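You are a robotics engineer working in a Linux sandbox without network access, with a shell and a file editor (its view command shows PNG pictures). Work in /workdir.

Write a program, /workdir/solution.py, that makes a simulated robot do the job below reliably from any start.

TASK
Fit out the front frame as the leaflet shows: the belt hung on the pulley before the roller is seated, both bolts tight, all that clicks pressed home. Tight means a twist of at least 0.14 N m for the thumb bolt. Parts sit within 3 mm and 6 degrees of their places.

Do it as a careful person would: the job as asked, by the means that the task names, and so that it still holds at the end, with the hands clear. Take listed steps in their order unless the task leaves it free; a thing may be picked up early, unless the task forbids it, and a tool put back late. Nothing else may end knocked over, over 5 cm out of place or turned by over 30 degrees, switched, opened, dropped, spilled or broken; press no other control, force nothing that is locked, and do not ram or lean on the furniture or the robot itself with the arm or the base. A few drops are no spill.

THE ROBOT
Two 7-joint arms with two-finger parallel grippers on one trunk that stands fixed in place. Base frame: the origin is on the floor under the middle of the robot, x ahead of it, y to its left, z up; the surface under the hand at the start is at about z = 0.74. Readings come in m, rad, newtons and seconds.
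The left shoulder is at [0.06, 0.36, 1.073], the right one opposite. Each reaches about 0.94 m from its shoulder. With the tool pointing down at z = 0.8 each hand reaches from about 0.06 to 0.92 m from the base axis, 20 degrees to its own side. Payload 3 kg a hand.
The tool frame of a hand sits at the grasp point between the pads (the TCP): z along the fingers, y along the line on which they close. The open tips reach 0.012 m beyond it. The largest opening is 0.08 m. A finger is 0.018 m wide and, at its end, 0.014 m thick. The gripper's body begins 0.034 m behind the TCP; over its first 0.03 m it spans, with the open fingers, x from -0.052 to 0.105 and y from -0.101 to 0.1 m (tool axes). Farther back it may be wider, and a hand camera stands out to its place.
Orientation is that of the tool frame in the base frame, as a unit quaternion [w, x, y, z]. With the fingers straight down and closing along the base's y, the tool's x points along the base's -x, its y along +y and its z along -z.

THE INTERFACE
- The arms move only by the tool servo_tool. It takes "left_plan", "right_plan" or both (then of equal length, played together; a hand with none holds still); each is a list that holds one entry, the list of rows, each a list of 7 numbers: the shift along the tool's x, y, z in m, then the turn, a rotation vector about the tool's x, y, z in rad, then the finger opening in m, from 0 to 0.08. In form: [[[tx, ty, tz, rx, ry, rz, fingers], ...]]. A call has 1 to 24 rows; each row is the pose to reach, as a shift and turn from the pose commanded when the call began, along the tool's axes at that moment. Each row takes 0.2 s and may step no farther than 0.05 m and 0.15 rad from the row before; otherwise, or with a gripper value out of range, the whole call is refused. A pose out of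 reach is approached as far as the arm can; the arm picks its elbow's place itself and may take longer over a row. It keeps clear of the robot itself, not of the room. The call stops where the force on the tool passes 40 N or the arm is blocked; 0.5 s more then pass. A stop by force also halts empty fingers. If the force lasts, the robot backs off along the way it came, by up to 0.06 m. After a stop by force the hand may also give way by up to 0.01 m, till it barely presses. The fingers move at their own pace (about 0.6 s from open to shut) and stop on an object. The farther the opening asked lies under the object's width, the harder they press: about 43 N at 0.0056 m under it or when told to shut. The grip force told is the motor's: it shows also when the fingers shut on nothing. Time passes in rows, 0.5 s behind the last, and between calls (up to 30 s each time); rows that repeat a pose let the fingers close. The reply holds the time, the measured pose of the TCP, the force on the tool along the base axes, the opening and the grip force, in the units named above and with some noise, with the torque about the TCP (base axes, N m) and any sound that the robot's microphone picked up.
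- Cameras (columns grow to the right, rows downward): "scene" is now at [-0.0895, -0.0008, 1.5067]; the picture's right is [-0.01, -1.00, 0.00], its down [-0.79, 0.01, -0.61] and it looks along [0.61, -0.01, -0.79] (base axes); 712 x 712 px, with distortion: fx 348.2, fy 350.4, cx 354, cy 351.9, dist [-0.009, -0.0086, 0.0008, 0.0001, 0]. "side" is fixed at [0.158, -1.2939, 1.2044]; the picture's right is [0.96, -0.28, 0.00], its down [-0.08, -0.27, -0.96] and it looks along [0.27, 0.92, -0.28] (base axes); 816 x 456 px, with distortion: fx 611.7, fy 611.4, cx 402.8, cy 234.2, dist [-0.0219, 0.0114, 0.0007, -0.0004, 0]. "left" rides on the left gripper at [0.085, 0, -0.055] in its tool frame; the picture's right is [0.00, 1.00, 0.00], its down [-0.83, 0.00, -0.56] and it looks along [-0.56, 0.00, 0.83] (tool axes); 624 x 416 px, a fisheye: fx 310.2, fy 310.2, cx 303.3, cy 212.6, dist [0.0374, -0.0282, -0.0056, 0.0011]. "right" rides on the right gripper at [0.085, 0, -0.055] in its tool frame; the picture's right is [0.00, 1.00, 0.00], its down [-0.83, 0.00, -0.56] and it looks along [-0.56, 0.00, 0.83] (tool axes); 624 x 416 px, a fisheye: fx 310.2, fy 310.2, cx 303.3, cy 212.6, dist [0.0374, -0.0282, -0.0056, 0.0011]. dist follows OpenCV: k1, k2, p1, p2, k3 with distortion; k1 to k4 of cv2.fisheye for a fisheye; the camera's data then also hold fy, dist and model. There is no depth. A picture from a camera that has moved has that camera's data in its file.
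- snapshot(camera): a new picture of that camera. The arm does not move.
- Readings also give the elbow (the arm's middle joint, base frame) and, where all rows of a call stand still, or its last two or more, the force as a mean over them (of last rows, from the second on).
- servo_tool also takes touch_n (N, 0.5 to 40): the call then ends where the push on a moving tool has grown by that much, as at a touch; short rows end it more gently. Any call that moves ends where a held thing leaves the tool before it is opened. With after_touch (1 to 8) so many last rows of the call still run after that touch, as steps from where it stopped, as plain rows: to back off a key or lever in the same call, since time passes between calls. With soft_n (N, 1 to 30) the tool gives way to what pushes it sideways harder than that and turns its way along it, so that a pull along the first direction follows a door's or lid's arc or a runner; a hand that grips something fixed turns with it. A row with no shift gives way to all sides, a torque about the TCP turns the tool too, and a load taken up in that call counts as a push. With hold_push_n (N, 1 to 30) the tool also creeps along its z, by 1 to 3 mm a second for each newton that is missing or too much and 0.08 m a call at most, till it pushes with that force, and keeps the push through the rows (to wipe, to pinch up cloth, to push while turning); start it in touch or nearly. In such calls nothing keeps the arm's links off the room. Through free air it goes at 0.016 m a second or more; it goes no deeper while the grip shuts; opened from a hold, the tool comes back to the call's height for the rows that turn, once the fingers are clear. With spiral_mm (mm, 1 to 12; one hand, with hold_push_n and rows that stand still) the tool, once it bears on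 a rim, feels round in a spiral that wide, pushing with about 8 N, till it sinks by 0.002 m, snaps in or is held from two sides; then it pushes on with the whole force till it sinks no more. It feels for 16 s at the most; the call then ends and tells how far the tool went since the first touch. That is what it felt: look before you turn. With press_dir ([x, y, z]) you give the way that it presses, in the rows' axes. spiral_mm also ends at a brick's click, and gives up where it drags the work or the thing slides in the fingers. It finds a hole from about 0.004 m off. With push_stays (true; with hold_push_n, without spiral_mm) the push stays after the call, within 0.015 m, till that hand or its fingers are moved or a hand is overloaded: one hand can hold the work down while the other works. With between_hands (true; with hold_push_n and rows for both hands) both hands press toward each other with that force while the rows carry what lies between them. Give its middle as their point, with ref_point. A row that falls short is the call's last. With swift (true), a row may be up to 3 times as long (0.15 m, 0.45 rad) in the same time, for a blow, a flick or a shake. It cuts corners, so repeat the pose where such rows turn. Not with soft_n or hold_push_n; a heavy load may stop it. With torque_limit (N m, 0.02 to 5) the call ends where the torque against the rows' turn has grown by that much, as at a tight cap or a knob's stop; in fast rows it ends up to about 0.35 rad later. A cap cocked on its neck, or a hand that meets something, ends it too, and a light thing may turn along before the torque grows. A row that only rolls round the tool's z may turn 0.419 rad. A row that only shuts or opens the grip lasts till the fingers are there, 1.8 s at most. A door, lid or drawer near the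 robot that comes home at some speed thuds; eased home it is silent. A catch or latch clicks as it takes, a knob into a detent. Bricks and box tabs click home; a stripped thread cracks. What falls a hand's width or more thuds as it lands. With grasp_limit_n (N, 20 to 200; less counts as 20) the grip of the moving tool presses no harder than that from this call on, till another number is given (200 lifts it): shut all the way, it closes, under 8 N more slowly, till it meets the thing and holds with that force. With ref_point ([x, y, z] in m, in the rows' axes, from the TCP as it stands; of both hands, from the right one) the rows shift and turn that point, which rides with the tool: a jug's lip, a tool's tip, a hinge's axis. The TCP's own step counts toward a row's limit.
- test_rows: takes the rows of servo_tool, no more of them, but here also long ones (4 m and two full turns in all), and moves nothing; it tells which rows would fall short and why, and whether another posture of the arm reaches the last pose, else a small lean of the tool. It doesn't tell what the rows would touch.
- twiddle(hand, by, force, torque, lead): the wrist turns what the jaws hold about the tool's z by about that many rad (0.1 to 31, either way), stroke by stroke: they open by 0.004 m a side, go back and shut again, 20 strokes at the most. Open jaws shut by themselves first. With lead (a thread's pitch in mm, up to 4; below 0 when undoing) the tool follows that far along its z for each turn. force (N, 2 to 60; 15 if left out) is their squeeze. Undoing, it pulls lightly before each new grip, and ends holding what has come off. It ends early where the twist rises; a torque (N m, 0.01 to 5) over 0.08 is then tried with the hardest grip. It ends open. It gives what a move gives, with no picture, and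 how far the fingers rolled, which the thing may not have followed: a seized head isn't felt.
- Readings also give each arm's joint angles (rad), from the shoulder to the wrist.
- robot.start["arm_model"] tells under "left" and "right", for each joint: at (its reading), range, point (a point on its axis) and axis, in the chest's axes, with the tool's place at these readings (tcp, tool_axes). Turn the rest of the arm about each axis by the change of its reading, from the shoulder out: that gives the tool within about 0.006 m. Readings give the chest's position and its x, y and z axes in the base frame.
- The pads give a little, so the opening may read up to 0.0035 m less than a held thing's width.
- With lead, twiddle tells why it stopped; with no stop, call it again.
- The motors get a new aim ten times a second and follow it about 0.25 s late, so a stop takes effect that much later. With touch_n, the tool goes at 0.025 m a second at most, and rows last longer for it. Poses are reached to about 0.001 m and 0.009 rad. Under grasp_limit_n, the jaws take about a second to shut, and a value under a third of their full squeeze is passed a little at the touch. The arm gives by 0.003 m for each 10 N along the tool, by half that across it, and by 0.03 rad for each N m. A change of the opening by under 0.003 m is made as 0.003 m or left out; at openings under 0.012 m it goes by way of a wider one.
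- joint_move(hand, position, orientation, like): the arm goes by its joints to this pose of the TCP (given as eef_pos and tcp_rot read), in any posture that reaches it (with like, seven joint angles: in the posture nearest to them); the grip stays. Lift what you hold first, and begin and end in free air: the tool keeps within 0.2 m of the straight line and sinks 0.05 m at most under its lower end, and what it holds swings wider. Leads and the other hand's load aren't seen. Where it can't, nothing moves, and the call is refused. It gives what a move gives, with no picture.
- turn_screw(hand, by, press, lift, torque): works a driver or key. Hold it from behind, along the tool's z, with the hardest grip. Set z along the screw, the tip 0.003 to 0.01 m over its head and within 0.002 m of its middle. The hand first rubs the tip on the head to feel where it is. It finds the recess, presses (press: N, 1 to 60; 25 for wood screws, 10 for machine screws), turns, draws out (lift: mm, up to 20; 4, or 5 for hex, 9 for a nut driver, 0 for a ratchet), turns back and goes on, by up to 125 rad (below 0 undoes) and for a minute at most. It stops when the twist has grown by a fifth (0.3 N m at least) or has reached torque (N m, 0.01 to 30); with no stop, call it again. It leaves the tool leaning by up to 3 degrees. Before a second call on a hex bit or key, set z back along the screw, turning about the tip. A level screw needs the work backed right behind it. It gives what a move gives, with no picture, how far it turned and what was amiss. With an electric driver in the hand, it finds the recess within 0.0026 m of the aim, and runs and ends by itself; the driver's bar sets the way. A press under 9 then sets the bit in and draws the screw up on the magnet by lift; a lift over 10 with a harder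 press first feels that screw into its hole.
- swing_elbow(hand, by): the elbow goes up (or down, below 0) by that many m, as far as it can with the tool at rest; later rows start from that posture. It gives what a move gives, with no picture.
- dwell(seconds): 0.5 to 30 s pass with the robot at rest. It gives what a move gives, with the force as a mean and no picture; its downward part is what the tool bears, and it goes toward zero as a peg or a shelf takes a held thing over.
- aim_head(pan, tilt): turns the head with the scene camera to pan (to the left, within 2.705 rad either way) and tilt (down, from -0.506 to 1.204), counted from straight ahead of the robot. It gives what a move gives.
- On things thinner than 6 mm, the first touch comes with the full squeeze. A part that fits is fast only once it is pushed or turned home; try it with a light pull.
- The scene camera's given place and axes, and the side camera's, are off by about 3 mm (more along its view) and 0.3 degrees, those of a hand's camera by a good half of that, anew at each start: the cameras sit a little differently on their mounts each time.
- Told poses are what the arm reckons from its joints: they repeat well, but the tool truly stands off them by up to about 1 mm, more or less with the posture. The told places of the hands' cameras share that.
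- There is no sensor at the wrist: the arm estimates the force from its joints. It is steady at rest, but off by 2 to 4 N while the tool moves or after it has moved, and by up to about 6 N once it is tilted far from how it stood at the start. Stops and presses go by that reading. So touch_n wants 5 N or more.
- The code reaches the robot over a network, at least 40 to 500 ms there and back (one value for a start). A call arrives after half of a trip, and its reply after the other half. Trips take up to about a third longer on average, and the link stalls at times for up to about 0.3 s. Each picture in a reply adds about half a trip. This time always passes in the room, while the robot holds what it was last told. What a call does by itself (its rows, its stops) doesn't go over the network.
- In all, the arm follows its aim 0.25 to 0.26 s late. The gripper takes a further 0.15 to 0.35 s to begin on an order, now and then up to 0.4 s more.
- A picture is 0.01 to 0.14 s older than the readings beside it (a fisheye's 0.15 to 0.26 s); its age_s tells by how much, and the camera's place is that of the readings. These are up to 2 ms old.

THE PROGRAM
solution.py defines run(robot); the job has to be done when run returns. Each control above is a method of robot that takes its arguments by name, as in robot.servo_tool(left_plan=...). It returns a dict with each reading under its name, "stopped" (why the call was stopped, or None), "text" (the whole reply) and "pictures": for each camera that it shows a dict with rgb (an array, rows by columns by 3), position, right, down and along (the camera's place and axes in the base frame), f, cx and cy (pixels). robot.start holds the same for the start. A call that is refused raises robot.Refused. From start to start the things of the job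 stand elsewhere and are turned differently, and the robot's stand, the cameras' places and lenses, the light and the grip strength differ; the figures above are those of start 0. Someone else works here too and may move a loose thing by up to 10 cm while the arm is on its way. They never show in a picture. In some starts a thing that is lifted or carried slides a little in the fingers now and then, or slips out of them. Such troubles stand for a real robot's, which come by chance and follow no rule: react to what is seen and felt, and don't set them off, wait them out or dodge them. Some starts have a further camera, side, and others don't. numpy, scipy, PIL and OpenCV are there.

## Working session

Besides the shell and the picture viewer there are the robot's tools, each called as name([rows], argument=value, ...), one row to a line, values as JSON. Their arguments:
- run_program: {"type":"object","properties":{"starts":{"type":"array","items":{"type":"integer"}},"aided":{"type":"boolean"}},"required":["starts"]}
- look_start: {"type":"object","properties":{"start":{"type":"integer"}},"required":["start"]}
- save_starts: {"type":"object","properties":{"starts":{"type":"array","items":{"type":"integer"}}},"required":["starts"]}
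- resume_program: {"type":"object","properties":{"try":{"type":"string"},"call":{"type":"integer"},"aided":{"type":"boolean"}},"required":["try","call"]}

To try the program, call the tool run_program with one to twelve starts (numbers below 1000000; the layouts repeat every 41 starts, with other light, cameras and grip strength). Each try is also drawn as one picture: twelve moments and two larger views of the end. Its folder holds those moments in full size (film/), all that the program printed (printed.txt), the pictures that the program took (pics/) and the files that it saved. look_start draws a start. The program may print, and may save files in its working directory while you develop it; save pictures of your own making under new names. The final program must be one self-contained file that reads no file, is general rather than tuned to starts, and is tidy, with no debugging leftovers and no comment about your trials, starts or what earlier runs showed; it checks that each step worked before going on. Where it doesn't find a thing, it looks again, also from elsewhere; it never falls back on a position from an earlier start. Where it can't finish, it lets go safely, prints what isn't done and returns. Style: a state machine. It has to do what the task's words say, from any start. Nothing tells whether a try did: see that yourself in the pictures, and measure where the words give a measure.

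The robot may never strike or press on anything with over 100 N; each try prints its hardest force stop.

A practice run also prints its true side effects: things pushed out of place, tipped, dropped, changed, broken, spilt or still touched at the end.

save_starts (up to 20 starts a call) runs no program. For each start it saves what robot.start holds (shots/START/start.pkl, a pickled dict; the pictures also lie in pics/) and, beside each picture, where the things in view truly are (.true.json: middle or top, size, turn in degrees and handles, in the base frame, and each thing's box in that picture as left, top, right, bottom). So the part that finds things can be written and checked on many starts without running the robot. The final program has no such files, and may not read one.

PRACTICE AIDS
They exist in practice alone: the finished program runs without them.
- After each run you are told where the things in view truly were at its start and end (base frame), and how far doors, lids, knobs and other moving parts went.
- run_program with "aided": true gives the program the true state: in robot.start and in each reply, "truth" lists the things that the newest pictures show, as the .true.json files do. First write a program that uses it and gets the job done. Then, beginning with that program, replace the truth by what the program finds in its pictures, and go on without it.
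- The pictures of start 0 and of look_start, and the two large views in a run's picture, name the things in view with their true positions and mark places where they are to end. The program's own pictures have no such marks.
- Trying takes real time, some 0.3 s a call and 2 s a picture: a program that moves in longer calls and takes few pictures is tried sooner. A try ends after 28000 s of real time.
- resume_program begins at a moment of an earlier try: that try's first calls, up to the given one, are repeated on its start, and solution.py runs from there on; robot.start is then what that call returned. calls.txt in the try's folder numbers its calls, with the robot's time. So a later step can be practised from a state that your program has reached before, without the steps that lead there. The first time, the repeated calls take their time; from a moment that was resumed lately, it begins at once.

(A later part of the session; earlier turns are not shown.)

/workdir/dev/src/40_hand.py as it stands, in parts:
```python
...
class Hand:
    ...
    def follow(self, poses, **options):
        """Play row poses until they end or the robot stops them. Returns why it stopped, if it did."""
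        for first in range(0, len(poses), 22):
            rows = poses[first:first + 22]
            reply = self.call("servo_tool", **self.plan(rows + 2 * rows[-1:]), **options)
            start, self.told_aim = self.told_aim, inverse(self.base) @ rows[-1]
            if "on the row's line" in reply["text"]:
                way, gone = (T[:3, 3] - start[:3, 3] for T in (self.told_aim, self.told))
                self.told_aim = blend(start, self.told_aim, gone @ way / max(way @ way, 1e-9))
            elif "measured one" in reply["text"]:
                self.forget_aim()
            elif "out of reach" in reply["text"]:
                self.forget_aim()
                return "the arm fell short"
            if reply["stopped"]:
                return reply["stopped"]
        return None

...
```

```bash
cd /workdir/dev; cat src/20_models.py
```

```text
# ------------------------------------------------------------------ the work
# Sizes are in mm. The bench axes have their origin on the table under the middle of the frame,
# x along its arms toward the beam, y to the left and z up.

LEFT, RIGHT = 1, -1
SIDES = (LEFT, RIGHT)
TABLE_HEIGHT = 0.74
TABLE = Shape(Solid((-275, 430), (-1000, 465), (-200, 0)))
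TRAY = Solid((-3, 85), (-200, 200), (30, 34.3))


def frame_side(s):
    """One arm of the frame with its wheel bracket and the block that it stands on."""
    def y(a, b):
        return s * a, s * b

    solids = [Solid((-117.5, 85), y(200, 220), (30, 70)), Solid((-111, 109), y(195.7, 223.8), (0, 30)),
              Solid((7, 12), y(220, 260), (30.5, 50)), Solid((68, 73), y(220, 260), (30.5, 50)),
              post(6.3, (70, 79), (-102, s * 210)), post(7, (70, 79), (100, s * 198)),
              post(6.4, (70, 70), (-60, s * 210)), Solid((114.5, 117.5), y(110, 130), (0, 63)),
              Solid((117.5, 140), y(110, 130), (0, 5), sharp=False)]
    for cheek in y(226, 231), y(251, 256):
        solids += [Solid((12, 68), cheek, (30.5, 41)), Solid((12, 35.5), cheek, (41, 56)),
                   Solid((44.5, 68), cheek, (41, 56))]
    return solids + [block(4, 20, (70, 78), (x, s * 210), sharp=False) for x in (-69.5, -50.5)]


FRAME = Shape(
    TRAY, Solid((-3, -0.4), (-200, 200), (34.3, 38)), Solid((85, 114.5), (-9.4, 9.4), (30, 58.5)),
    *[Solid((85, 114.5), (s * 9.4, s * 220), (30, 70)) for s in SIDES], block(14.3, 75.3, (70, 70), (99.9, -90.2)),
    post(3.8, (34.3, 46.5), (42, 83.5)), post(3.8, (34.3, 46.5), (42, 177.5)),
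    post(5.8, (34.3, 46.5), (48, -40)), post(5.8, (34.3, 46.5), (48, -110)),
    post(32, (34.3, 45), (42, 30), bore=27), post(22.3, (70, 77), (99.7, 59.7), bore=18),
    block(19, 23.5, (34.3, 51), (15.7, -166.2)), block(13.9, 17.5, (51, 51), (15.7, -166.2)),
    block(25.5, 36, (70, 77), (100, 120), sharp=False), *frame_side(LEFT), *frame_side(RIGHT))

STANDS = Shape(
    Solid((-217, -157), (-105, 148), (0, 6)), *[block(52, 20, (6, 62), (-187, y)) for y in (-91, 134)],
    *[block(47, 43, (0, 4), (-60, s * 405)) for s in SIDES],
    *[block(8, 32, (4, 9), (x, s * 405)) for s in SIDES for x in (-78, -42)],
    *[block(32, 32, (0, 19.3), (25, s * 405)) for s in SIDES], *[post(7, (19.3, 19.3), (25, s * 405)) for s in SIDES])

NEXT_JOB = Shape(Solid((-280, -40), (-900, -480), (0, 14)), Solid((-35, 100), (-900, -545), (0, 75)),
                 Solid((125, 350), (-900, -595), (0, 260)))

LEAFLET = Shape(Solid((0, 1), (-210, 210), (3, 303)), Solid((0, 0), (-200, 200), (11, 275)))
LEAFLET_STAND = Shape(Solid((-7, 150), (-218, 218), (-5, 310)))
LEAFLET_LEAN = pose(turn=30 * DEG * Y)


@dataclass(frozen=True)
class Paint:
    """A colour in shares of the table's, and how far shade may dim and light may raise it."""
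    colour: tuple
    darkest: float = 0.45
    brightest: float = 1.6
    on_top: bool = False    # it stands out only on the faces that look up


RIBBED, CREAM = Paint(None, on_top=True), Paint((1.5, 1.47, 1.44), 0.84, on_top=True)
NAVY, GREY = Paint((0.55, 0.6, 0.69), 0.4, 1.2), Paint((0.6, 0.6, 0.63), 0.7, 1.35)
BLACK, GLOSSY_BLACK = Paint((0.3, 0.3, 0.31), 0.2, 1.4), Paint((0.3, 0.3, 0.31), 0.1, 1.9)
GREEN, BLUE, YELLOW = Paint((0.24, 0.51, 0.31)), Paint((0.19, 0.41, 0.85)), Paint((1.25, 1.04, 0.26))
ORANGE, SCARLET, CRIMSON = Paint((1.2, 0.62, 0.25)), Paint((1.13, 0.42, 0.3)), Paint((1.2, 0.4, 0.39), 0.3)


@dataclass(frozen=True)
class Grip:
    """Faces to take a part by: the turn of the closing line off the part's y (None: any), their distance
    apart, the band of heights that the pads may cover, and where along its y the part balances."""
    turn: float
    width: float
    band: tuple
    balance: float = 0


@dataclass(eq=False)
class Kind:
    """A sort of part, in its own axes: upright as it is fitted, the origin under its middle."""
    name: str
    shape: Shape
    paint: Paint
    ways_round: int         # how many turns about z look and fit alike; 0 for any
    grips: list
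    rim: float              # how far above its seat it first meets the frame
    soft: bool = False
    clicks: bool = False
    let_go: float = 0       # how far above its seat the fingers have to leave it
    stands: tuple = ()      # the holders on the bench that are made for it
    ways_over: int = 1      # how many turns about y look and fit alike
    mouth: Solid = None     # where it is hollow and looks pitch dark

    @property
    def colour(self):
        """Its paint, if that stands out on all its faces."""
        return None if self.paint is GREY or self.paint and self.paint.on_top else self.paint

    @cached_property
    def turns(self):
        """The turns about its z that leave the part as it was."""
        return [pose(turn=angle * Z) for angle in np.linspace(0, 2 * np.pi, self.ways_round or 24, False)]

    @cached_property
    def rolls(self):
        """The same about its y."""
        return [turned(ORIGIN, angle * Y, self.shape.centre) for angle in np.linspace(0, 2 * np.pi, self.ways_over, False)]

    def spins(self, place):
        """Whether a turn about the vertical makes no difference to it at this pose."""
        return self.ways_round == 0 and abs(place[2, 2]) > 0.98


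MODULE = Kind("power module", Shape(
    block(51, 110.5, (0, 2), painted=False), block(43.6, 76.3, (2, 20)),
    *[block(1.6, 76.3, (20, 30.4), (6 * k, 0)) for k in np.arange(-3.5, 4)],
    *[post(6.8, (2, 2), (0, s * 47)) for s in SIDES]), RIBBED, 2, [Grip(90, 44, (21.5, 30))], rim=13)
CAPACITOR = Kind("capacitor", Shape(post(24.7, (0, 36.2)), post(19, (36.2, 36.2))),
                 GREEN, 0, [Grip(None, 25, (14, 36))], rim=11)
SENSOR = Kind("sensor", Shape(block(11.5, 15.5, (0, 42)), *[spot(4, s * 5.75, 35) for s in SIDES]),
              ORANGE, 2, [Grip(0, 16, (21, 42)), Grip(90, 12, (21, 42))], rim=17, clicks=True)
PAD = Kind("motor pad", Shape(post(29.8, (0, 3.5), bore=8), post(23.6, (3.5, 17.8), bore=8)),
           BLUE, 0, [Grip(None, 24, (7.5, 18))], rim=13, soft=True)
GROMMET = Kind("cord grommet", Shape(
    block(31.5, 17.2, (0, 21.7)), *[block(2.8, 27, (0, 21.7), (s * 17.15, 0)) for s in SIDES],
    *[spot(7, s * 18.55, 10) for s in SIDES]), CREAM, 2, [Grip(0, 18, (13.5, 22)), Grip(90, 37, (4, 22))], rim=12)
BREAKER = Kind("breaker", Shape(post(15.1, (0, 20)), post(9.5, (20, 24))),
               YELLOW, 0, [Grip(None, 16, (9, 20))], rim=7, clicks=True)
SWITCH = Kind("switch", Shape(block(17.5, 27.7, (0, 17)), block(14, 22, (17, 20))),
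              CRIMSON, 2, [Grip(0, 28, (9, 17)), Grip(90, 18, (9, 17))], rim=7, clicks=True)
WHEEL = Kind("wheel", Shape(drum(49.6, span(0, 12.4), 25, blunt=True), drum(44.6, span(0, 17.6), 25, blunt=True),
                            drum(7.6, span(0, 29.5), 25, painted=False)),
             GREY, 2, [Grip(0, 18, (41, 50))], rim=15, let_go=10.5, ways_over=72,
             stands=tuple(at_mm(-60, s * 405, 4.3) for s in SIDES))
HOOD = Kind("hood", Shape(block(62.6, 36, (0, 28))), GLOSSY_BLACK, 2, [Grip(90, 63, (9, 28)), Grip(0, 36.5, (21.5, 28))],
            rim=20, clicks=True, mouth=block(52, 27, (-0.5, -0.5)))
BELT = Kind("belt", Shape(post(99.7, (0, 9.4), bore=93)), BLACK, 0, [], rim=0, ways_over=2)
ROLLER = Kind("roller", Shape(
    drum(42, (-180, 180), painted=False), drum(32, (-183, 183), painted=False, sharp=False),
    *[drum(size, y, sharp=False) for size, y in ((72, (-155, -152)), (63, (-171, -155)), (72, (-174, -171)))],
    drum(12, (-199, 199), painted=False), *[block(14, 24, (-4, 4), (0, s * 211), painted=False) for s in SIDES],
    *[post(8, (4, 4), (0, s * 210)) for s in SIDES]),
    BLACK, 1, [Grip(90, 42, (-9, 9), -22)], rim=8, ways_over=2, stands=(at_mm(-187, 0, 73),))
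ROLLER_END = Kind("roller's end", Shape(block(14, 24, (-4, 4), (0, -211)), post(8, (4, 4), (0, -210))), None, 1, [], rim=0)
BOLT = Kind("thumb bolt", Shape(post(24, (28, 40)), post(12, (21.5, 28), painted=False), post(6, (0, 21.5), painted=False)),
            None, 0, [Grip(None, 24, (29, 40))], rim=21.5, stands=tuple(at_mm(25, s * 405, 2.7) for s in SIDES))
BUMPER = Kind("bumper", Shape(post(27.4, (0, 15.5)), post(22, (15.5, 18.8), sharp=False), post(18.5, (18.8, 19.8)),
                              post(8, (0, 0))),
              BLACK, 0, [Grip(None, 28, (2.5, 16))], rim=9, soft=True, clicks=True)
CUSHION = Kind("cushion", Shape(post(25.4, (0, 13.8)), post(8.4, (0, 0))),
               SCARLET, 0, [Grip(None, 26, (2.5, 14))], rim=9, soft=True, clicks=True)

# The belt round the pulley's axis, in the roller's axes, and how far below that it hangs.
BELT_ON_PULLEY = pose(-163 * MM * Y, -6 * DEG * Y) @ pose(turn=90 * DEG * X) @ at_mm(0, 0, -4.7)
BELT_SAG = 14 * MM
# Its way there, as shift and yaw: over the shaft, past the frame's arm, across the flange with the held side
# leading, and sideways into the groove.
BELT_WAY = np.array([(-6, -80, 4, 8), (-6, -36, 4, 8), (2, -23, 4, 8), (10, -16, 4, 8), (10, -9, 1, 7),
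                     (8.3, -6, 1, 4), (8.3, -2, 1, -1), (10, -1, 1, -1), (12.5, 0, -2, 0)])
ROLLER_PLAY = 46 * MM       # how far the roller can lie off the middle of its cradle


def hanging_belt(roller):
    return shifted(roller @ BELT_ON_PULLEY, -BELT_SAG * Z)


# The leaflet's steps in their order, as the kind of part and its seat.
STEPS = [
    (MODULE, at_mm(42, 130.3, 34)), (CAPACITOR, at_mm(42, 30, 34)),
    (PAD, at_mm(48, -40, 34)), (PAD, at_mm(48, -110, 34)), (SENSOR, at_mm(15.8, -166.1, 34)),
    (BREAKER, at_mm(99.8, 59.8, 70)), (GROMMET, at_mm(99.8, 0, 58.5)), (SWITCH, at_mm(99.8, 119.8, 70)),
    *[(WHEEL, at_mm(40, s * 241, 20)) for s in SIDES],
    *[(HOOD, at_mm(40, -s * 241, 50)) for s in SIDES],
    (BELT, None), (ROLLER, at_mm(-60, 0, 74)),
    *[(BOLT, at_mm(-60, -s * 210, 56.6)) for s in SIDES],
    *[step for s in SIDES for step in ((BUMPER, at_mm(100, s * 198, 70)), (CUSHION, at_mm(-102, s * 210, 70)))]]


@cache
def gripper(opening_mm):
    """The fingers and the rest of the hand, in the tool's axes."""
    w = opening_mm / 2
    steps = [(9, 0, 14.5, (-6, 12)), (9.5, 7, 19, (-12, -6)), (10, 10, 25, (-20, -12)), (11, 10, 28, (-34, -20))]
    fingers = [Solid((-x, x), (s * (w + inner), s * (w + outer)), z) for x, inner, outer, z in steps for s in SIDES]
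    return Shape(*fingers), Shape(
        Solid((-21, 21), (-102, 102), (-100, -34)), Solid((-52, -21), (-17, 17), (-80, -44)),
        Solid((72, 110), (-14, 14), (-84, -46)), Solid((21, 80), (-8, 8), (-100, -68)), post(90, (-170, -100)))
```

```bash
cd /workdir/dev; cat src/50_plan.py
```

```text
# ------------------------------------------------------------------ choosing grasps

HOVER, LIFT, MOST_LEAN = 70 * MM, 25 * MM, 56 * DEG
OVER_ROLLER_END = tool_pose((0, -170 * MM, HOVER), 90 * DEG)
LEANS = np.array([0, -10, 10, -20, 20, -30, 28, -40, 35, -48, 42]) * DEG
REGRASP = 20    # the cost of having to set a part down and take it again
SLIDES = np.array([-25, 25, -50, 50, -75, 75]) * MM
# How a hand may be off a loose part: turned about the vertical and about its own x, and shifted along its y.
SKEWS = np.r_[grid(ticks(45, 9), (0, -10, 10, -20, 20, -27, 27), 0),
              grid(ticks(45, 15), ticks(20, 10), (-28, -20, -10, 10, 20, 28))] * (DEG, DEG, MM)


@dataclass
class Access:
    """How a hand gets to a pose from above: the poses on the way back up, and how far the fingers are open."""
    cost: float = np.inf
    way: list = None
    opening: float = 0


@dataclass
class Transfer:
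    """How a hand takes a piece and where it leaves it. The hold is the tool's pose in the piece's axes."""
    cost: float = np.inf
    hand: Hand = None
    piece: Piece = None
    hold: np.ndarray = None
    width: float = 0
    pick: Access = None
    goal: np.ndarray = None
    put: Access = None
    aside: bool = False

    @property
    def load(self):
        """Points of the piece in the tool's axes."""
        return apply(inverse(self.hold), self.piece.kind.shape.skin)


@cache
def holds(kind):
    """The ways to hold a kind of part, as cost, hold and width, the handiest first."""
    found = []
    for (rank, grip), lean, back, high in itertools.product(enumerate(kind.grips), LEANS, (0, 5 * MM), (0, 1)):
        spare = grip.band[1] - grip.band[0] - 8 - 5 * abs(np.sin(lean))
        if (back and not lean) or (high and spare < 4) or ((lean or high) and kind in (ROLLER, BOLT)):
            continue
        height = (grip.band[0] + high * spare + 9 * (np.cos(lean) + abs(np.sin(lean)))) * MM
        hold = tool_pose((-np.sign(lean) * back, 0, height), 0, lean) @ pose(-3 * MM * Z)
        found.append((2 * rank + abs(lean) / (14 * DEG) + 400 * back + 4 * high,
                      pose(grip.balance * MM * Y, (grip.turn or 0) * DEG * Z) @ hold, grip.width * MM))
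    return sorted(found, key=itemgetter(0))


def effort(hand, tool):
    """The cost of a pose for the arm alone."""
    strain = max(hand.strain(tool), hand.strain(shifted(tool, max(0.13 - tool[2, 3], 0) * Z)))
    turn = abs(hand.posture(tool)[-1] - hand.posture(hand.aim)[-1])
    failures = sum(distance_between(tool, T) < 40 * MM and angle_between(tool, T) < 16 * DEG for T in hand.failed_at)
    if strain > 1 or failures > 1 or tool[2, 2] > -np.cos(MOST_LEAN):
        return np.inf
    return 10 * max(strain - 0.8, 0) + 0.3 * turn + 4 * failures


def way_up(hand, tool, opening, bodies, target=None):
    """The access to one pose. To get a target out from under something, the hand may first draw back or slide level."""
    best = Access()
    if room([tool], opening, bodies) < 1.2 * MM or not arm_fits(hand, tool, bodies):
        return best
    ahead = unit(tool[:3, 0] * (1, 1, 0))
    for first in [0 * Z, -25 * MM * tool[:3, 2], *np.outer(SLIDES, ahead)] if target else [0 * Z]:
        count = round(np.linalg.norm(first) / (12.5 * MM))
        cost = count and 2 + count / 2
        if cost >= best.cost:
            break
        leg = [2 * MM * Z + share * first for share in np.linspace(0, 1, 1 + count) if count]
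        shifts = leg + [first + height * MM * Z for height in (6, 14, 24, 36, 50, 70, 95, 130)]
        poses, above = [shifted(tool, shift) for shift in shifts], shifted(tool, first + HOVER * Z)
        gap = room(poses, opening, bodies)
        if target and gap > 1.5 * MM:
            points = apply(target.pose, target.shape.skin[::3])
            points = points[points[:, 2] > target.top - 8 * MM]
            gap = min(gap, gaps(points + np.array(shifts)[:, None], bodies, 5 * MM).min() + 2 * MM,
                      2 * room([tool, *poses[:-4]], opening, [target]))
            cost += 4 * hidden(apply(above, hand.lens[:3, 3]), points, bodies).mean() ** 2
        cost += max(6 - gap / MM, 0)
        if gap > 1.5 * MM and cost < best.cost:
            best = Access(cost, [tool, *poses[:len(leg):2], above], opening)
    return best


def best_access(hand, tools, openings, bodies, target=None, limit=np.inf):
    """The cheapest access to any of some poses, with the first of the openings that there is room for."""
    best = Access()
    options = [(effort(hand, tool) + 2 * rank, tool, opening) for tool in tools for rank, opening in enumerate(openings)]
    for cost, tool, opening in sorted(options, key=itemgetter(0)):
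        if cost >= min(best.cost, limit):
            break
        access = way_up(hand, tool, opening, bodies, target)
        access.cost += cost
        best = min(best, access, key=attrgetter("cost"))
    return best


def put_access(hand, kind, tools, openings, bodies, limit=np.inf):
    """The cheapest access for setting a part down. It begins where the part is just clear of its seat."""
    access = best_access(hand, tools, np.minimum(openings, FULL_OPENING), bodies, limit=limit)
    if access.way:
        access.way[-1] = shifted(access.way[0], (kind.rim - kind.let_go + 12) * MM * Z)
    return access


def plan_transfer(hands, piece, goal, bodies):
    """The cheapest way to bring a piece to a goal in one go."""
    best, kind = Transfer(), piece.kind
    for (cost, hold, width), hand in itertools.product(holds(kind), hands):
        pick = best_access(hand, [piece.pose @ turn @ hold for turn in kind.turns], [width + 12 * MM, width + 6 * MM],
                           bodies, Body(kind.shape, piece.pose), best.cost - cost)
        if cost + pick.cost < best.cost:
            put = put_access(hand, kind, [goal @ turn @ hold for turn in kind.turns], [width + 7 * MM, width + 4 * MM],
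                             bodies, best.cost - cost - pick.cost)
            if cost + pick.cost + put.cost < best.cost:
                best = Transfer(cost + pick.cost + put.cost, hand, piece, hold, width, pick, put.way[0] @ inverse(hold), put)
    return best


def belt_way(goal, hold):
    """The tool's poses from where the belt is on the pulley back to where it is clear of the roller's end."""
    tool = goal @ hold
    return [shifted(turned(tool, row[3] * DEG * Z, tool[:3, 3]), row[:3] * MM) for row in BELT_WAY[::-1] - BELT_WAY[-1]]


def plan_belt(hands, piece, roller, bodies):
    """A way to take the belt by its wall, slanting, so that a quarter turn stands it up in front of the pulley."""
    hold = tool_pose((48.2 * MM, 0, 14.5 * MM), 90 * DEG, -45 * DEG) @ pose(-3 * MM * Z)
    tools = [piece.pose @ roll @ turn @ hold for roll in BELT.rolls for turn in BELT.turns]
    goal, best = shifted(roller @ BELT_ON_PULLEY, BELT_WAY[-1, :3] * MM), Transfer()
    put = Access(0, belt_way(goal, hold), 9 * MM)
    for hand in (hand for hand in hands if hand.strain(goal @ hold) < 1):
        pick = best_access(hand, [tool for tool in tools if tool[2, 2] < -0.5], [20 * MM], bodies, Body(BELT.shape, piece.pose))
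        best = min(best, Transfer(pick.cost, hand, piece, hold, 3 * MM, pick, goal, put), key=attrgetter("cost"))
    return best


def off_edge(points):
    """How far points are inside the table's edge."""
    return (TABLE.high - TABLE.centre - np.abs(points - TABLE.centre))[..., :2].min(-1)


def free_spots(hand, body, bodies):
    """Some places on the table with room for a part and for a hand around it, the more open and nearer ones first."""
    spots, things = FLOOR[::3, 8:-8:3].reshape(-1, 3), [b for b in bodies if b.shape is not TABLE]
    low, high = (gaps(spots * (1, 1, 0) + height * MM * Z, things, 0.13) for height in (10, 70))
    merits = low + high + np.minimum(off_edge(spots), 0.12) - 0.12 * np.linalg.norm(spots - body.centre, axis=1)
    roomy, chosen = np.min([low, high, off_edge(spots) - 30 * MM], 0) > body.shape.radius + 20 * MM, []
    for spot in spots[roomy][np.argsort(-merits[roomy])]:
        if not spot[2] and all(np.linalg.norm(spot - other) > 50 * MM for other in chosen) and effort(hand, tool_pose(spot)) < 2:
            chosen.append(spot)
    return chosen[:10]


def clears_table(tools, openings):
    """Which of these poses keep the hand off the table, with a lean that the wrist can take."""
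    fingers, rest = ((tools[:, 2, :3] @ shape.corners.T).min(1) + tools[:, 2, 3] for shape in gripper(0))
    return (fingers - np.abs(tools[:, 2, 1]) * openings / 2 > 2 * MM) & (rest > 5 * MM) & (tools[:, 2, 2] < -np.cos(MOST_LEAN))


@cache
def rests(kind):
    """Poses over the origin to leave a part in, with their costs: on a face, or leaning so little that it falls
    onto that face. Each quarter turn off upright means another regrasp."""
    found, angles = [], np.arange(-360, 361, 3) * DEG
    for axis in X, Y:
        poses = [resting(kind.shape, pose(turn=angle * axis)) for angle in angles]
        heights = apply_each(poses, kind.shape.painted.centre[None])[:, 0, 2]
        peaks, faces = (argrelextrema(heights, compare, order=3)[0] for compare in (np.greater_equal, np.less))
        for face in faces[np.abs(angles[faces]) < 181 * DEG]:
            quarters = round(abs(angles[face]) / (90 * DEG))
            for brink in peaks[peaks < face].max(), peaks[peaks > face].min():
                steps = abs(brink - face)
                found += [(REGRASP * quarters + 12 * k / steps, poses[face + k * np.sign(brink - face)])
                          for k in range(1 if kind.stands and not quarters else 1 + min(round(0.55 * steps), 11))]
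    return sorted(found, key=itemgetter(0))


def pad_contact(points, depths):
    """Where a pad that comes down y meets some points, which lie so deep inside its outline in mm, and the cost
    of that contact: the shorter and the nearer to the pad's edge, the higher."""
    level = points[:, 1].max()
    face = (points[:, 1] > level - 0.05 * MM) & (depths > 0.5)
    if not face.any() or depths[face].max() < 1.5:
        return level, np.inf
    length = np.linalg.norm(np.ptp(points[face], axis=0)) / MM
    return level, max(14 - length, 0) / 1.5 + 1.5 * max(5 - depths[face].max(), 0)


@cache
def pinches(kind):
    """All ways to hold a part by two opposite faces: the holds, widths, costs and least costs of leaving it."""
    skin = np.concatenate([solid.skin(max(1.5 * MM, kind.shape.radius / 25)) for solid in kind.shape.massive])
    found = []
    for facing, lean in itertools.product((0 * Z, 90 * DEG * X, 90 * DEG * Z)[:2 + kind.ways_round], range(0, 360, 5)):
        middle = pose(kind.shape.painted.centre, facing) @ tool_pose(0 * Z, 0, lean * DEG)
        points = apply(inverse(middle), skin)
        for x in ticks(15, 3):
            strip = points[np.abs(points[:, 0] / MM - x) < 11]
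            for z in range(-36, 7, 3):
                depths = 9 - np.abs(strip[:, ::2] / MM - (x, z)).max(1)
                near = depths > -2
                if near.any():
                    (high, one), (low, other) = (pad_contact(side * strip[near], depths[near]) for side in SIDES)
                    hold, cost = middle @ pose((x * MM, (high - low) / 2, (z - 3) * MM)), max(one, other)
                    found += [(hold, high + low, cost + np.hypot(x, z) / 15)] if cost < 12 and 10 * MM < high + low < 77 * MM else []
    holds, widths, costs = map(np.array, zip(*found))
    leaving = np.min([np.where(clears_table(rest @ holds, widths), cost, np.inf) for cost, rest in rests(kind)], 0)
    order = np.argsort(costs + leaving)[:np.isfinite(leaving).sum()]
    return holds[order], widths[order], costs[order], leaving[order]


def can_be_righted(hands, kind, place, bodies):
    """Whether a hand can lean in over the top end of a part that lies on its side."""
    tool = tool_pose(apply(place, kind.shape.centre) + 10 * MM * Z, np.arctan2(place[1, 2], place[0, 2]), -42 * DEG)
    return any(best_access(hand, [tool], [FULL_OPENING / 2], bodies).cost < 5 for hand in hands)


def plan_rest(hands, transfer, body, bodies, limit=np.inf):
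    """The transfer carried on to a free stand or a free spot on the table, where it leaves the piece as upright as it can."""
    hand, kind, hold, spots = transfer.hand, transfer.piece.kind, transfer.hold, free_spots(transfer.hand, body, bodies)
    possible = [(cost, rest) for cost, rest in rests(kind) if cost < limit and clears_table((rest @ hold)[None], transfer.width)]
    for cost, rest in possible[::2]:
        if kind.stands and tilt_of(rest) < 1 * DEG:
            stands = sorted(kind.stands, key=lambda stand: distance_between(stand, body.pose))
            choices = ([stand @ turn for turn in kind.turns] for stand in stands if fits(kind, stand, bodies))
        else:
            choices = ([pose(spot, yaw * DEG * Z) @ rest for yaw in range(0, 360, 20)] for spot in spots)
        for goals in choices:
            if abs(rest[2, 2]) < 0.7:
                goals = [goal for goal in goals if can_be_righted(hands, kind, goal, bodies)]
            put = put_access(hand, kind, [goal @ hold for goal in goals], [transfer.width + 12 * MM], bodies)
            if put.way:
                return replace(transfer, cost=transfer.cost + cost, goal=put.way[0] @ inverse(hold), put=put, aside=True)
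    return Transfer()


def seems_free(tools, openings, bodies):
    """A quick check of many poses, each with its opening: at which the hand seems to keep off the bodies."""
    free = np.ones(len(tools), bool)
    for every, (shape, gap, travel) in itertools.product((37, 5), zip(gripper(0), (1.5 * MM, 4.5 * MM), (0.5, 0))):
        if free.any():
            points = shape.skin[::every]
            outward = travel * np.sign(points[:, 1:2]) * tools[free, None, :3, 1] * openings[free, None, None]
            free[free] = gaps(apply_each(tools[free], points) + outward, bodies, 5 * MM).min(1) > gap
    return free


def loose_grasps(kind, place, bodies):
    """Grasps of a part that there seems to be room for, the most promising first, as: cost with and without the
    leaving, tool pose, hold, width and the opening needed. They may be askew, since the fingers draw the part in."""
    holds, widths, costs, leaving = pinches(kind)
    options, alike = [], np.array([place @ turn @ roll for turn in kind.turns for roll in kind.rolls[::3]])
    rises = np.einsum("aj,hjk->hak", alike[:, 2, :3], holds[:, :3, :3])
    which, way = np.nonzero((rises[..., 2] < -0.5) & (np.abs(rises[..., 1]) < 0.6))
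    pads = alike[way] @ holds[which] @ pose(3 * MM * Z)
    distinct = np.unique(np.round(pads / MM + 0.123), axis=0, return_index=True)[1]
    for yaw, tip, off in SKEWS[(SKEWS[:, 0] == 0) | (not kind.spins(place))]:
        some = distinct[::1 + len(distinct) // 1200] if yaw or tip or off else distinct
        tools, k = pads[some], which[some]
        tools[:, :3, :3] = pose(turn=yaw * Z)[:3, :3] @ tools[:, :3, :3]
        tools, wide = tools @ pose(off * Y, tip * X) @ pose(-3 * MM * Z), widths[k] + np.abs([yaw, tip, off]) @ (16 * MM, 8 * MM, 2)
        cost = costs[k] + 3 * (1 + tools[:, 2, 2]) + np.abs([yaw / (7 * DEG), tip / (3 * DEG), off / (3 * MM)]).sum()
        able = clears_table(tools, wide + 6 * MM) & (wide < FULL_OPENING - 3 * MM)
        options.append([column[able] for column in (cost, tools, k, wide)])
    cost, tools, k, wide = map(np.concatenate, zip(*options))
    for batch in np.array_split(np.argsort(cost + leaving[k]), 1 + len(k) // 500):
        for i in batch[seems_free(tools[batch], np.minimum(wide[batch] + 6 * MM, FULL_OPENING), bodies)]:
            yield cost[i] + leaving[k[i]], cost[i], tools[i], holds[k[i]], widths[k[i]], wide[i]


def plan_aside(hands, piece, bodies):
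    """A way to bring a piece that has fallen over or is hard to get at to where it stands free and more upright."""
    body, best, tries = Body(piece.kind.shape, piece.pose), Transfer(), Counter()
    for promise, cost, tool, hold, width, wide in loose_grasps(piece.kind, piece.pose, bodies):
        if promise > best.cost - 2 or tries.total() > 1500:
            break
        attitude = tuple(np.round(5 * tool[:3, 1:3]).flat)
        if tries[attitude] < 3 and room([hold], width + 5 * MM, [Body(body.shape, ORIGIN)]) > 1.7 * MM:
            tries[attitude] += 1
            openings = [w for w in np.minimum(wide + np.array([12, 6]) * MM, FULL_OPENING) if room([tool], w, [body]) > 1 * MM]
            for hand in hands:
                pick = best_access(hand, [tool], openings, bodies, body, best.cost - promise)
                if promise + pick.cost < best.cost - 1:
                    taken = Transfer(cost + pick.cost, hand, piece, hold, width, pick)
                    best = min(best, plan_rest(hands, taken, body, bodies, best.cost - taken.cost), key=attrgetter("cost"))
                    tries[attitude] += 30
    return best


def in_line(roller, place):
    """Whether the roller is off a place only along its own length."""
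    return np.linalg.norm((roller - place)[[0, 2], 3]) < 5 * MM and angle_between(roller, place) < 3 * DEG


def plan_step(hands, bench, piece, seat):
    """The next transfer on a piece's way to its seat: straight there if that can be done, or else to a better place
    first. What is in the way is moved: a loose part aside, the roller along its cradle and back again for the belt."""
    def plan_among(bodies):
        direct = plan_transfer(hands, piece, shifted(seat, piece.kind.let_go * MM * Z), bodies)
        return direct if direct.hand else plan_aside(hands, piece, bodies)

    def slide_to(place):
        return replace(plan_transfer(hands, roller, place, bench.bodies(roller)), aside=True)

    roller, cradle = bench.first(ROLLER), ROLLER.stands[0]
    if piece.kind is BELT and distance_between(roller.pose, cradle) > 3 * MM:
        return slide_to(cradle)
    if piece.kind is BELT:
        return plan_belt(hands, piece, roller.pose, bench.bodies(piece))
    best, away = plan_among(bench.bodies(piece)), shifted(cradle, -np.sign(piece.pose[1, 3]) * ROLLER_PLAY * Y)
    if best.cost < 12 or best.hand and not best.aside or piece is roller:
        return best
    if in_line(roller.pose, cradle) and plan_among([*bench.bodies(piece, roller), Body(ROLLER.shape, away)]).cost < best.cost - 3:
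        return slide_to(away)
    for other in bench.loose if not best.hand else ():
        if other is not piece and other.kind not in (BELT, ROLLER) and distance_between(other.pose, piece.pose) < 0.1:
            if plan_among(bench.bodies(piece, other)).hand:
                best = min(best, plan_aside(hands, other, bench.bodies(other)), key=attrgetter("cost"))
    return best


def press_access(hand, point, bodies):
    """The cheapest access that sets the tips of the shut fingers on a point."""
    for lean in LEANS:
        tools = [tool_pose(point, yaw, lean) @ at_mm(-9 * np.sign(lean), 0, -12) for yaw in np.arange(0, 360, 15) * DEG]
        access = best_access(hand, tools, [0], bodies)
        if access.way:
            return access
    raise Hindered("no room to press it home")
```

```bash
cd /workdir/dev; for r in ../runs/01[5-9]* ../runs/02*; do [ -f $r/log.txt ] || continue; echo "## $(basename $r)"; grep -n -A22 "== CARRY belt" $r/log.txt | grep -E "held|touch_n|TRUE|seen|PRINT" | sed -E 's/^[0-9]+-//; s/servo_tool //; s/, /,/g; s/ +/ /g; s/TRUE (drive|ribbed) //; s/touch_n=8 t=[0-9]+//; s/\[0\.[0-9]+,0\.[0-9]+\]//' | cut -c1-120 | head -14 | tr '\n' ';' ; echo; done 2>&1 | head -80
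```

```text
## 015_start18

## 016_start18

## 017_start1

## 017_start2

## 018_start10
PRINT belt,carry: the arm fell short;PRINT belt,recover: the arm fell short;PRINT belt,recover: the arm fell short;PRINT belt,recover: the arm fell short;PRINT SKIPPED belt;PRINT roller,approach: it is out of reach;PRINT roller,recover: the arm fell short;
## 018_start11
 roller [-187.0,0.0,73.0] yaw -90.00 tilt 0 ; belt [-197.0,-241.0,76.0] yaw 0.00 tilt 90 ;held 1.71 0.54 [-1.2,0.8,0.7,-0.1,0.6,-0.3] 1.71 0.54 [-1.2,0.8,0.7,-0.1,0.6,-0.3]; #326 right rows=24  p=[-144.7,-205.7,77.6] F=[-1,1,-3] w=2.4 g=30 ; #327 right rows=24  p=[-124.9,-175.2,74.5] F=[-1,2,-3] w=2.4 g=29 ; roller [-187.0,0.0,73.0] yaw -90.00 tilt 0 ; belt [-187.0,-163.0,59.0] yaw 0.00 tilt 90 ; seen [0.4,-0.1,0.2,-0.0,0.9,0.0] 1.74 0.74;
## 018_start12
 roller [-187.0,0.0,73.0] yaw -90.00 tilt 0 ; belt [-195.0,-241.0,75.0] yaw 0.00 tilt 90 ;held 1.72 0.55 [0.1,-0.6,1.8,-0.1,-0.0,-0.3] 1.73 0.54 [-0.3,-0.7,1.6,-0.1,1.1,-0.4]; #264 right rows=24  p=[-145.7,-205.3,79.2] F=[0,-2,0] w=2.2 g=29 ; #265 right rows=24  p=[-126.0,-174.6,76.8] F=[-4,-1,2] w=2.2 g=29 ; roller [-187.0,-3.0,73.0] yaw -90.00 tilt 0 ; belt [-216.0,-180.0,50.0] yaw -13.00 tilt 95 ; seen [-2.2,-0.0,-1.1,-0.0,-8.0,-0.0] 0.28 0.65;
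## 018_start13

## 018_start14
 roller [-187.0,0.0,73.0] yaw -90.00 tilt 0 ; belt [-197.0,-243.0,79.0] yaw 1.00 tilt 90 ;held 1.65 0.51 [-1.5,-0.2,-1.3,-0.1,0.1,-0.3] 1.65 0.52 [-0.9,-0.0,-0.8,-0.1,-2.0,-0.1]; #331 right rows=24  p=[-146.1,-204.8,76.8] F=[0,-2,-1] w=2.4 g=31 ; #332 right rows=24  p=[-126.1,-173.9,73.5] F=[0,-2,-1] w=2.4 g=31 ; roller [-187.0,0.0,73.0] yaw -90.00 tilt 0 ; belt [-187.0,-166.0,60.0] yaw 0.00 tilt 90 ; seen [0.4,0.1,2.2,-0.0,2.3,0.0] 1.79 0.75;
## 018_start16
 roller [-187.0,0.0,73.0] yaw -90.00 tilt 0 ; belt [-196.0,-243.0,75.0] yaw 2.00 tilt 90 ;held 1.66 0.56 [1.9,-0.3,-0.0,-0.1,-0.5,-0.3] 1.68 0.56 [1.5,-0.7,-1.0,-0.1,1.7,-0.4]; #291 right rows=24  p=[-145.4,-202.5,79.5] F=[-4,2,1] w=2.3 g=33 ; #292 right rows=24  p=[-126.0,-172.0,76.9] F=[-2,2,0] w=2.3 g=34 ; roller [-187.0,0.0,73.0] yaw -90.00 tilt 0 ; belt [-187.0,-164.0,59.0] yaw 2.00 tilt 90 ; seen [-0.1,0.0,1.3,-0.0,4.3,0.0] 1.75 0.78;
## 018_start3
 roller [-187.0,0.0,73.0] yaw -90.00 tilt 0 ; belt [-196.0,-244.0,74.0] yaw 2.00 tilt 89 ;held 1.72 0.54 [2.4,-0.8,-0.8,-0.2,0.3,-0.8] 1.76 0.54 [2.0,-1.0,-1.3,-0.2,1.7,-0.8]; #277 right rows=24  p=[-147.1,-204.6,79.9] F=[-1,-2,0] w=2.0 g=45 ; #278 right rows=24  p=[-128.5,-171.5,76.5] F=[-6,-1,-1] w=2.0 g=45 ; #279 right rows=3  p=[-128.3,-170.9,76.7] F=[-6,0,0] w=2.0 g=45 ; roller [-187.0,-1.0,73.0] yaw -90.00 tilt 18 ; belt [-188.0,-164.0,59.0] yaw 180.00 tilt 90 ; seen [-0.2,0.1,1.5,-0.0,1.2,0.0] 1.79 0.74;
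## 018_start5
 roller [-187.0,0.0,73.0] yaw -90.00 tilt 0 ; belt [-195.0,-239.0,81.0] yaw 2.00 tilt 94 ;held 1.62 0.56 [-4.2,-0.5,-0.5,-0.0,-2.5,0.3] 1.62 0.56 [-4.2,-0.5,-0.5,-0.0,-2.5,0.3]; #284 right rows=24  p=[-146.9,-209.2,75.3] F=[-1,-2,-1] w=2.1 g=39 ; #285 right rows=24  p=[-133.0,-194.0,74.6] F=[1,0,-1] w=2.1 g=38 stopped in row 14 (right hand): TOUCH;PRINT belt,hang: it caught on its way; roller [-187.0,0.0,73.0] yaw -90.00 tilt 0 ; belt [-195.0,-244.0,77.0] yaw 1.00 tilt 91 ;held 1.61 0.56 [0.2,-0.3,0.3,-0.0,-0.4,-0.2] 1.65 0.56 [0.8,-0.3,0.7,0.0,-2.3,-0.0]; #291 right rows=24  p=[-144.0,-208.0,75.6] F=[-1,-1,-1] w=2.1 g=38 ; #292 right rows=24  p=[-133.8,-197.0,75.1] F=[-3,-2,-2] w=2.1 g=38 stopped in row 11 (right hand): TOUCH;PRINT belt,hang: it caught on its way; roller [-187.0,0.0,73.0] yaw -90.00 tilt 0 ; belt [-193.0,-244.0,77.0] yaw 1.00 tilt 91 ;
## 018_start6
 roller [-187.0,0.0,73.0] yaw -90.00 tilt 0 ; belt [-196.0,-244.0,76.0] yaw 3.00 tilt 90 ;held 1.69 0.55 [2.1,-0.1,-1.9,-0.2,-0.2,-0.8] 1.69 0.55 [2.1,-0.1,-1.9,-0.2,-0.2,-0.8]; #251 right rows=24  p=[-145.2,-202.2,77.6] F=[1,-1,-1] w=2.5 g=32 ; #252 right rows=24  p=[-125.5,-171.6,74.7] F=[0,-2,1] w=2.5 g=31 ; roller [-187.0,0.0,73.0] yaw -90.00 tilt 0 ; belt [-187.0,-163.0,60.0] yaw 0.00 tilt 90 ; seen [-0.3,0.1,-0.3,-0.0,1.3,0.0] 1.69 0.75;
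## 018_start7
 #334 right rows=24 t=919 p=[-151.5,-373.0,56.3] F=[-2,-1,2] w=0.0 g=33 stopped in row 10 (right hand): the held thing l;PRINT belt,carry: stopped in row 10 (right hand): the held thing left the tool; the commanded pose is now the measured o;PRINT SKIPPED belt;
## 018_start8
PRINT belt,carry: the arm fell short;PRINT belt,recover: the arm fell short;PRINT belt,recover: the arm fell short;PRINT belt,recover: the arm fell short;PRINT SKIPPED belt;PRINT roller,approach: it is out of reach;PRINT roller,recover: the arm fell short;
## 018_start9
 roller [-187.0,0.0,73.0] yaw -90.00 tilt 0 ; belt [-198.0,-242.0,79.0] yaw 1.00 tilt 90 ;held 1.64 0.53 [-3.3,0.6,-1.0,-0.1,0.4,-0.2] 1.64 0.53 [-3.3,0.6,-1.0,-0.1,0.4,-0.2]; #509 right rows=24  p=[-146.8,-207.9,74.9] F=[2,-1,1] w=2.5 g=27 ; #510 right rows=24  p=[-127.1,-175.8,72.4] F=[-2,1,2] w=2.5 g=27 ; #511 right rows=3  p=[-127.0,-175.7,72.3] F=[-2,1,2] w=2.5 g=27 ; roller [-187.0,0.0,73.0] yaw -90.00 tilt 0 ; belt [-184.0,-162.0,60.0] yaw 2.00 tilt 91 ; seen [2.8,0.2,-2.9,-0.0,3.9,0.0] 1.69 0.72;
## 019_start18

## 019_start3

## 020_start18

## 020_start5

## 021_start14
 roller [-187.0,0.0,73.0] yaw -90.00 tilt 0 ; belt [-193.0,-248.0,79.0] yaw 8.00 tilt 90 ;held 1.06 [0.3,0.0,0.6] 1.60 [-2.2,0.0,0.3] 1.60 [-2.2,0.0,0.3]; #247 right rows=24  p=[-139.5,-204.1,82.7] F=[0,-3,0] w=2.5 g=31 ; #248 right rows=24  p=[-128.9,-175.7,77.3] F=[-1,0,-1] w=2.3 g=31 stopped in row 23 (right hand): TOUCH;PRINT belt,hang: it caught on its way; roller [-187.0,0.0,73.0] yaw -90.00 tilt 0 ; belt [254.0,-292.0,17.0] yaw -171.00 tilt 1 ;held 1.87 [-0.5,-0.1,0.1] 1.88 [-0.2,-0.9,0.2] 1.88 [-0.2,-0.9,0.2]; #254 right rows=8  p=[208.2,-308.5,17.2] F=[1,-2,-1] w=2.5 g=31 stopped in row 8 (right hand): TOUCH; roller [-187.0,0.0,73.0] yaw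 -90.00 tilt 0 ; belt [254.0,-292.0,4.0] yaw -171.00 tilt 0 ; seen [1.4,0.6,-0.0,-0.0,-0.0,-0.0] 1.83 0.65; roller [-187.0,0.0,73.0] yaw -90.00 tilt 0 ;
## 021_start7
 roller [-187.0,1.0,73.0] yaw -90.00 tilt 1 ; belt [-193.0,-248.0,78.0] yaw 11.00 tilt 90 ;held 1.23 [0.2,0.1,0.7] 1.57 [1.9,-2.0,0.1] 1.58 [1.2,-4.1,4.1]; #541 right rows=24  p=[-141.9,-201.5,84.0] F=[-5,-1,2] w=2.1 g=45 ; #542 right rows=24  p=[-128.5,-171.8,80.4] F=[-2,-1,-2] w=2.1 g=45 ; #543 right rows=4  p=[-127.7,-170.8,77.9] F=[-6,-1,1] w=2.1 g=44 ; roller [-187.0,0.0,73.0] yaw -90.00 tilt 18 ; belt [-187.0,-176.0,62.0] yaw 3.00 tilt 90 ; seen [-0.9,0.2,9.5,0.9,8.5,-0.0] 1.53 0.89;PRINT belt: no way to take it;
## 021_start8
 roller [-187.0,-1.0,73.0] yaw -90.00 tilt 1 ; belt [-196.0,-250.0,80.0] yaw 8.00 tilt 90 ;held 1.09 [0.4,-0.1,-0.5] 1.65 [-2.1,-2.1,-0.0] 1.65 [-2.1,-2.1,-0.0]; #453 right rows=24  p=[-139.4,-203.8,81.6] F=[-2,0,-2] w=2.4 g=33 hardest press of base,trunk or arm so far: 38 N; #454 right rows=24  p=[-127.2,-175.4,75.8] F=[-4,1,-1] w=2.4 g=33 hardest press of base,trunk or arm so far: 38 N; #455 right rows=3  p=[-127.2,-175.1,75.1] F=[-4,1,-1] w=2.4 g=33 hardest press of base,trunk or arm so far: 38 N; roller [-187.0,-1.0,73.0] yaw -90.00 tilt 18 ; belt [-187.0,-177.0,62.0] yaw 8.00 tilt 96 ; seen [-1.0,0.2,4.5,0.7,6.6,-0.0] 1.40 0.84;
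## 021_start9
 roller [-187.0,0.0,73.0] yaw -90.00 tilt 0 ; belt [-195.0,-248.0,79.0] yaw 9.00 tilt 90 ;held 1.04 [0.6,0.1,-0.3] 1.62 [-2.1,-1.0,0.2] 1.62 [-2.1,-1.0,0.2]; #411 right rows=24  p=[-139.3,-203.9,81.9] F=[-2,-2,1] w=2.5 g=27 ; #412 right rows=24  p=[-126.6,-175.9,77.3] F=[-1,-1,1] w=2.5 g=27 ; #413 right rows=3  p=[-125.8,-175.7,76.4] F=[-1,-1,1] w=2.5 g=27 ; roller [-187.0,-1.0,73.0] yaw -90.00 tilt 17 ; belt [-186.0,-159.0,62.0] yaw 3.00 tilt 95 ; seen [0.8,-0.0,-10.8,-0.6,-5.6,0.0] 1.37 0.65;PRINT belt: no way to take it;
```

```bash
cd /workdir/dev; cat lib.py; ls ../runs/021_start7 ../runs/021_start7/pics | head -20
```

```text
import glob,json,time,pickle,geo,sys
from geo import save,tile
for _f in sorted(glob.glob('/workdir/dev/src/*.py')): exec(compile(open(_f).read(),_f,'exec'))
np.set_printoptions(precision=2,suppress=True,linewidth=170)
def loadview(f):
    v=View(geo.load(f)); v.name=f; return v
def note(*a): print(*[f"{x:.2f}" if isinstance(x,(float,np.floating)) else x for x in a])
def mark(*a): pass
def p6(T): return np.round(np.r_[T[:3,3]/MM,rotvec(T)/DEG],2)
def overlay(v,bodies,k=1,crop=None,gain=1.0,size=None,mask=True,others=()):
    im=v.rgb*gain
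    if mask: im=im*(0.6+0.4*v.usable[...,None])+(1-v.usable[...,None])*np.array([40,0,40])
    im=cv2.resize((255*np.clip(im/255,0,1)**0.8).astype(np.uint8),None,fx=k,fy=k,interpolation=cv2.INTER_CUBIC)
    for b in bodies:
        sp=2**round(np.log2(v.pixel_size(b.centre if crop is None else np.array(crop))*6/k/MM))*MM
        P=apply(b.pose,b.shape.outline(apply(b.back,v.eye),sp)[0]); P=P[~hidden(v.eye,P,[o for o in bodies if o is not b],0.0001)]
        for u in v.project(P):
            cv2.circle(im,tuple(np.round(((u+.5)*k-.5)*16).astype(int).tolist()),9,(255,255,0),-1,cv2.LINE_AA,4)
    if crop is not None:
        u=np.clip((v.project(np.array(crop))*k).astype(int),0,np.array(im.shape[1::-1])); w,h=size or (400,400)
        im=np.pad(im,((h,h),(w,w),(0,0)))[u[1]+h//2:u[1]+h//2+h,u[0]+w//2:u[0]+w//2+w]
    return im[::-1,::-1].copy() if v.fisheye else im.copy()
def shot_truth(s):
    T={}
    for f in glob.glob(f'/workdir/shots/{s%41}/pics/*.true.json'):
        j=json.load(open(f)); j=j if isinstance(j,list) else j['things']
        for t in j: T[(t['name'],round(t['centre'][1],3))]=t
    T=list(T.values()); r=[t for t in T if 'roller' in t['name']][0]['centre']
    return np.array([r[0]+.187,r[1],.74]),T
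def survey_views(run):
    lf,out=pickle.load(open(f'/workdir/runs/{run}/survey.pkl','rb'))
    bench=Bench(); bench.fixtures+=[Body(ROLLER.shape,ROLLER.stands[0]),Body(LEAFLET_STAND,lf)]
    views=[]
    for f,(n,vp,hp) in zip(geo.pics(run,'[lr]*')[2:],out):
        v=loadview(f); v.pose=vp; v.blind(gripper(80)[0].solids,hp)
        table = FLOOR[::2, ::2].reshape(-1, 3) * (1, 1, 0) + 2 * MM * Z
        v.balance(table[v.shows(table, bench.bodies())]); views.append(v)
    sv=loadview(geo.pics(run,'scene')[-1]); Camera(find_frame(sv),spread_of((3,3,5),.3)).register(sv,bench.bodies()[1:])
    oth=bench.bodies()[:-1]; t=time.time()
    a=nudge(LEAFLET,find_leaflet(sv),[sv],oth,42*MM,12*DEG); t1=time.time(); b=nudge(LEAFLET,a,views[:4]+[sv],oth,15*MM,3*DEG)
    print('leaflet',p6(a),p6(b),t1-t,time.time()-t1); bench.fixtures[-1]=Body(LEAFLET_STAND,b)
    return bench,views
def truth_err(s,kind,T):
    o,tr=shot_truth(s); c=[t for t in tr if kind.name.split()[-1] == t['name'].split()[-1]]
    if not c: return None
    t=min(c,key=lambda t:np.linalg.norm((np.array(t['centre'])-o-T[:3,3])[:2]))
    return np.round(np.r_[(T[:3,3]-np.array(t['centre'])+o)[:2]/MM, 0 if kind.ways_round==0 else (rotvec(T)[2]/DEG-t['yaw']-90+90)%180-90],1)
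LENS=pose([.085,0,-.055])@pose(turn=-np.arcsin(.559)*Y)@pose(turn=np.pi/2*Z)
def old_survey(run):
    import os
    fn=f'/tmp/old_{run}.pkl'; bench=Bench(); bench.fixtures+=[Body(ROLLER.shape,ROLLER.stands[0])]
    known=pickle.load(open(fn,'rb')) if os.path.exists(fn) else {}
    views=[]
    for h in ('left','right'):
        cam=Camera(pose([.5,-.015,.74]),spread_of((3,3,1),(.08,.08,.3)),spread_of((1.5,1.5,3),.2))
        for f in geo.pics(run,h)[1:]:
            v=loadview(f); v.blind(gripper(80)[0].solids,v.told@inverse(LENS@cam.mount))
            if f in known: v.pose=known[f]
            else: cam.register(v,bench.bodies()[1:]); known[f]=v.pose
            table = FLOOR[::2, ::2].reshape(-1, 3) * (1, 1, 0) + 2 * MM * Z
            v.balance(table[v.shows(table, bench.bodies())]); views.append(v)
    pickle.dump(known,open(fn,'wb'))
    return bench,views
def crops(body,views,others,n=6,size=300,lines=True,gain=1.2):
    vs=sorted([v for v in views if v.shows(apply(body.pose,body.shape.skin[::9]),others).mean()>.7],key=lambda v:v.pixel_size(body.centre))[:n]
    return [overlay(v,[body] if lines else [],min(8,size*v.pixel_size(body.centre)/body.shape.radius/2.5),body.centre,gain,(size,size)) for v in vs]
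def topmap(bodies,c,half=.13,res=.001,extra=()):
    st=ticks(half,res)[::-1]; P=grid(st,st,0)+np.r_[c[:2],0]; eye=np.r_[c[:2],20.]
    d=np.min([b.hit(eye,unit(P-eye)) for b in bodies],0); h=(20-d*np.abs(unit(P-eye)[:,2])).reshape(len(st),-1)
    im=cv2.applyColorMap(np.clip(h/.1*255+30,0,255).astype(np.uint8),cv2.COLORMAP_VIRIDIS)[...,::-1].copy()
    for pts,col in extra:
        for p in pts: cv2.circle(im,(round((c[1]+half-p[1])/res),round((c[0]+half-p[0])/res)),0,col,-1)
    return im

import zlib,os,functools
_h=open('/workdir/dev/harness.py').read()
exec(_h[_h.index('_CONST='):_h.index('_STATES=')])
class _Robot: start={}; Refused=KeyError
def rundir(run): return sorted(glob.glob(f'/workdir/runs/{run}*'),key=len)[0]
def picture_of(run,n):
    d=rundir(run); snaps=[int(l.split()[0][1:]) for l in open(d+'/log.txt') if l.startswith('   #') and 'snapshot' in l]
    fs=sorted([f for f in glob.glob(d+'/pics/*.png') if not os.path.basename(f).startswith('000_')],key=lambda f:int(os.path.basename(f).split('_')[0]))
    return fs[snaps.index(n)-len(snaps)]
@functools.cache
def looks(run): return pickle.load(open(rundir(run)+'/looks.pkl','rb'))
def look_list(run): return [(n,pickle.loads(zlib.decompress(b))[4]) for n,b in looks(run).items()]
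def job_at(run,n):
    st=pickle.load(open(rundir(run)+'/states.pkl','rb')); name,d,org=pickle.loads(zlib.decompress(st[max(k for k in st if k<=n)]))
    rd={}; job=_load(d,{},_Robot(),rd)
    for h in job.hands:
        x,y,z,w=Rotation.from_matrix(h.told_aim[:3,:3]).as_quat(); rd.update({h.name+'_eef_pos':h.told_aim[:3,3],h.name+'_tcp_rot':[w,x,y,z],h.name+'_width':h.opening})
    return job
def moment(run,n):
    vp,name,rd,d,state,org=pickle.loads(zlib.decompress(looks(run)[n])); job=_load(d,{},_Robot(),rd); job.state=state; job.org=org
    h=[h for h in job.hands if h.name==name][0]; v=loadview(picture_of(run,n)); v.pose=vp; v.blind(gripper(round(h.width/MM))[0].solids,h.pose)
    table = FLOOR[::2, ::2].reshape(-1, 3) * (1, 1, 0) + 2 * MM * Z
    v.balance(table[v.shows(table, job.bench.bodies())]); v.hand=h
    return job,v
def true_pose(job,kind,near):
    c=[t for t in job.readings.get('truth') or () if t['name'].split()[-1]==kind.name.split()[-1]]
    if c:
        t=min(c,key=lambda t:np.linalg.norm(np.array(t['centre'])-job.org-near[:3,3])); return (np.array(t['centre'])-job.org),t['yaw'],t['tilt']
def raw_view(run,n,org=(.5,-.015,.74),w=80,bodies=()):
    v=loadview(picture_of(run,n)); B=Bench().bodies()+list(bodies); cam=Camera(pose(org),spread_of((1.5,1.5,3),.2)); cam.spread[:6,:6]=spread_of(1,.05)
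    v.blind(gripper(w)[0].solids,v.told@inverse(LENS)); cam.register(v,B[1:])
    table = FLOOR[::2, ::2].reshape(-1, 3) * (1, 1, 0) + 2 * MM * Z
    v.balance(table[v.shows(table,B)]); return v
../runs/021_start7:
calls.txt
film
film.png
log.txt
looks.pkl
pics
printed.txt
solution.py
states.pkl

../runs/021_start7/pics:
000_left.json
000_left.png
000_right.json
000_right.png
000_scene.json
000_scene.png
000_side.json
000_side.png
```

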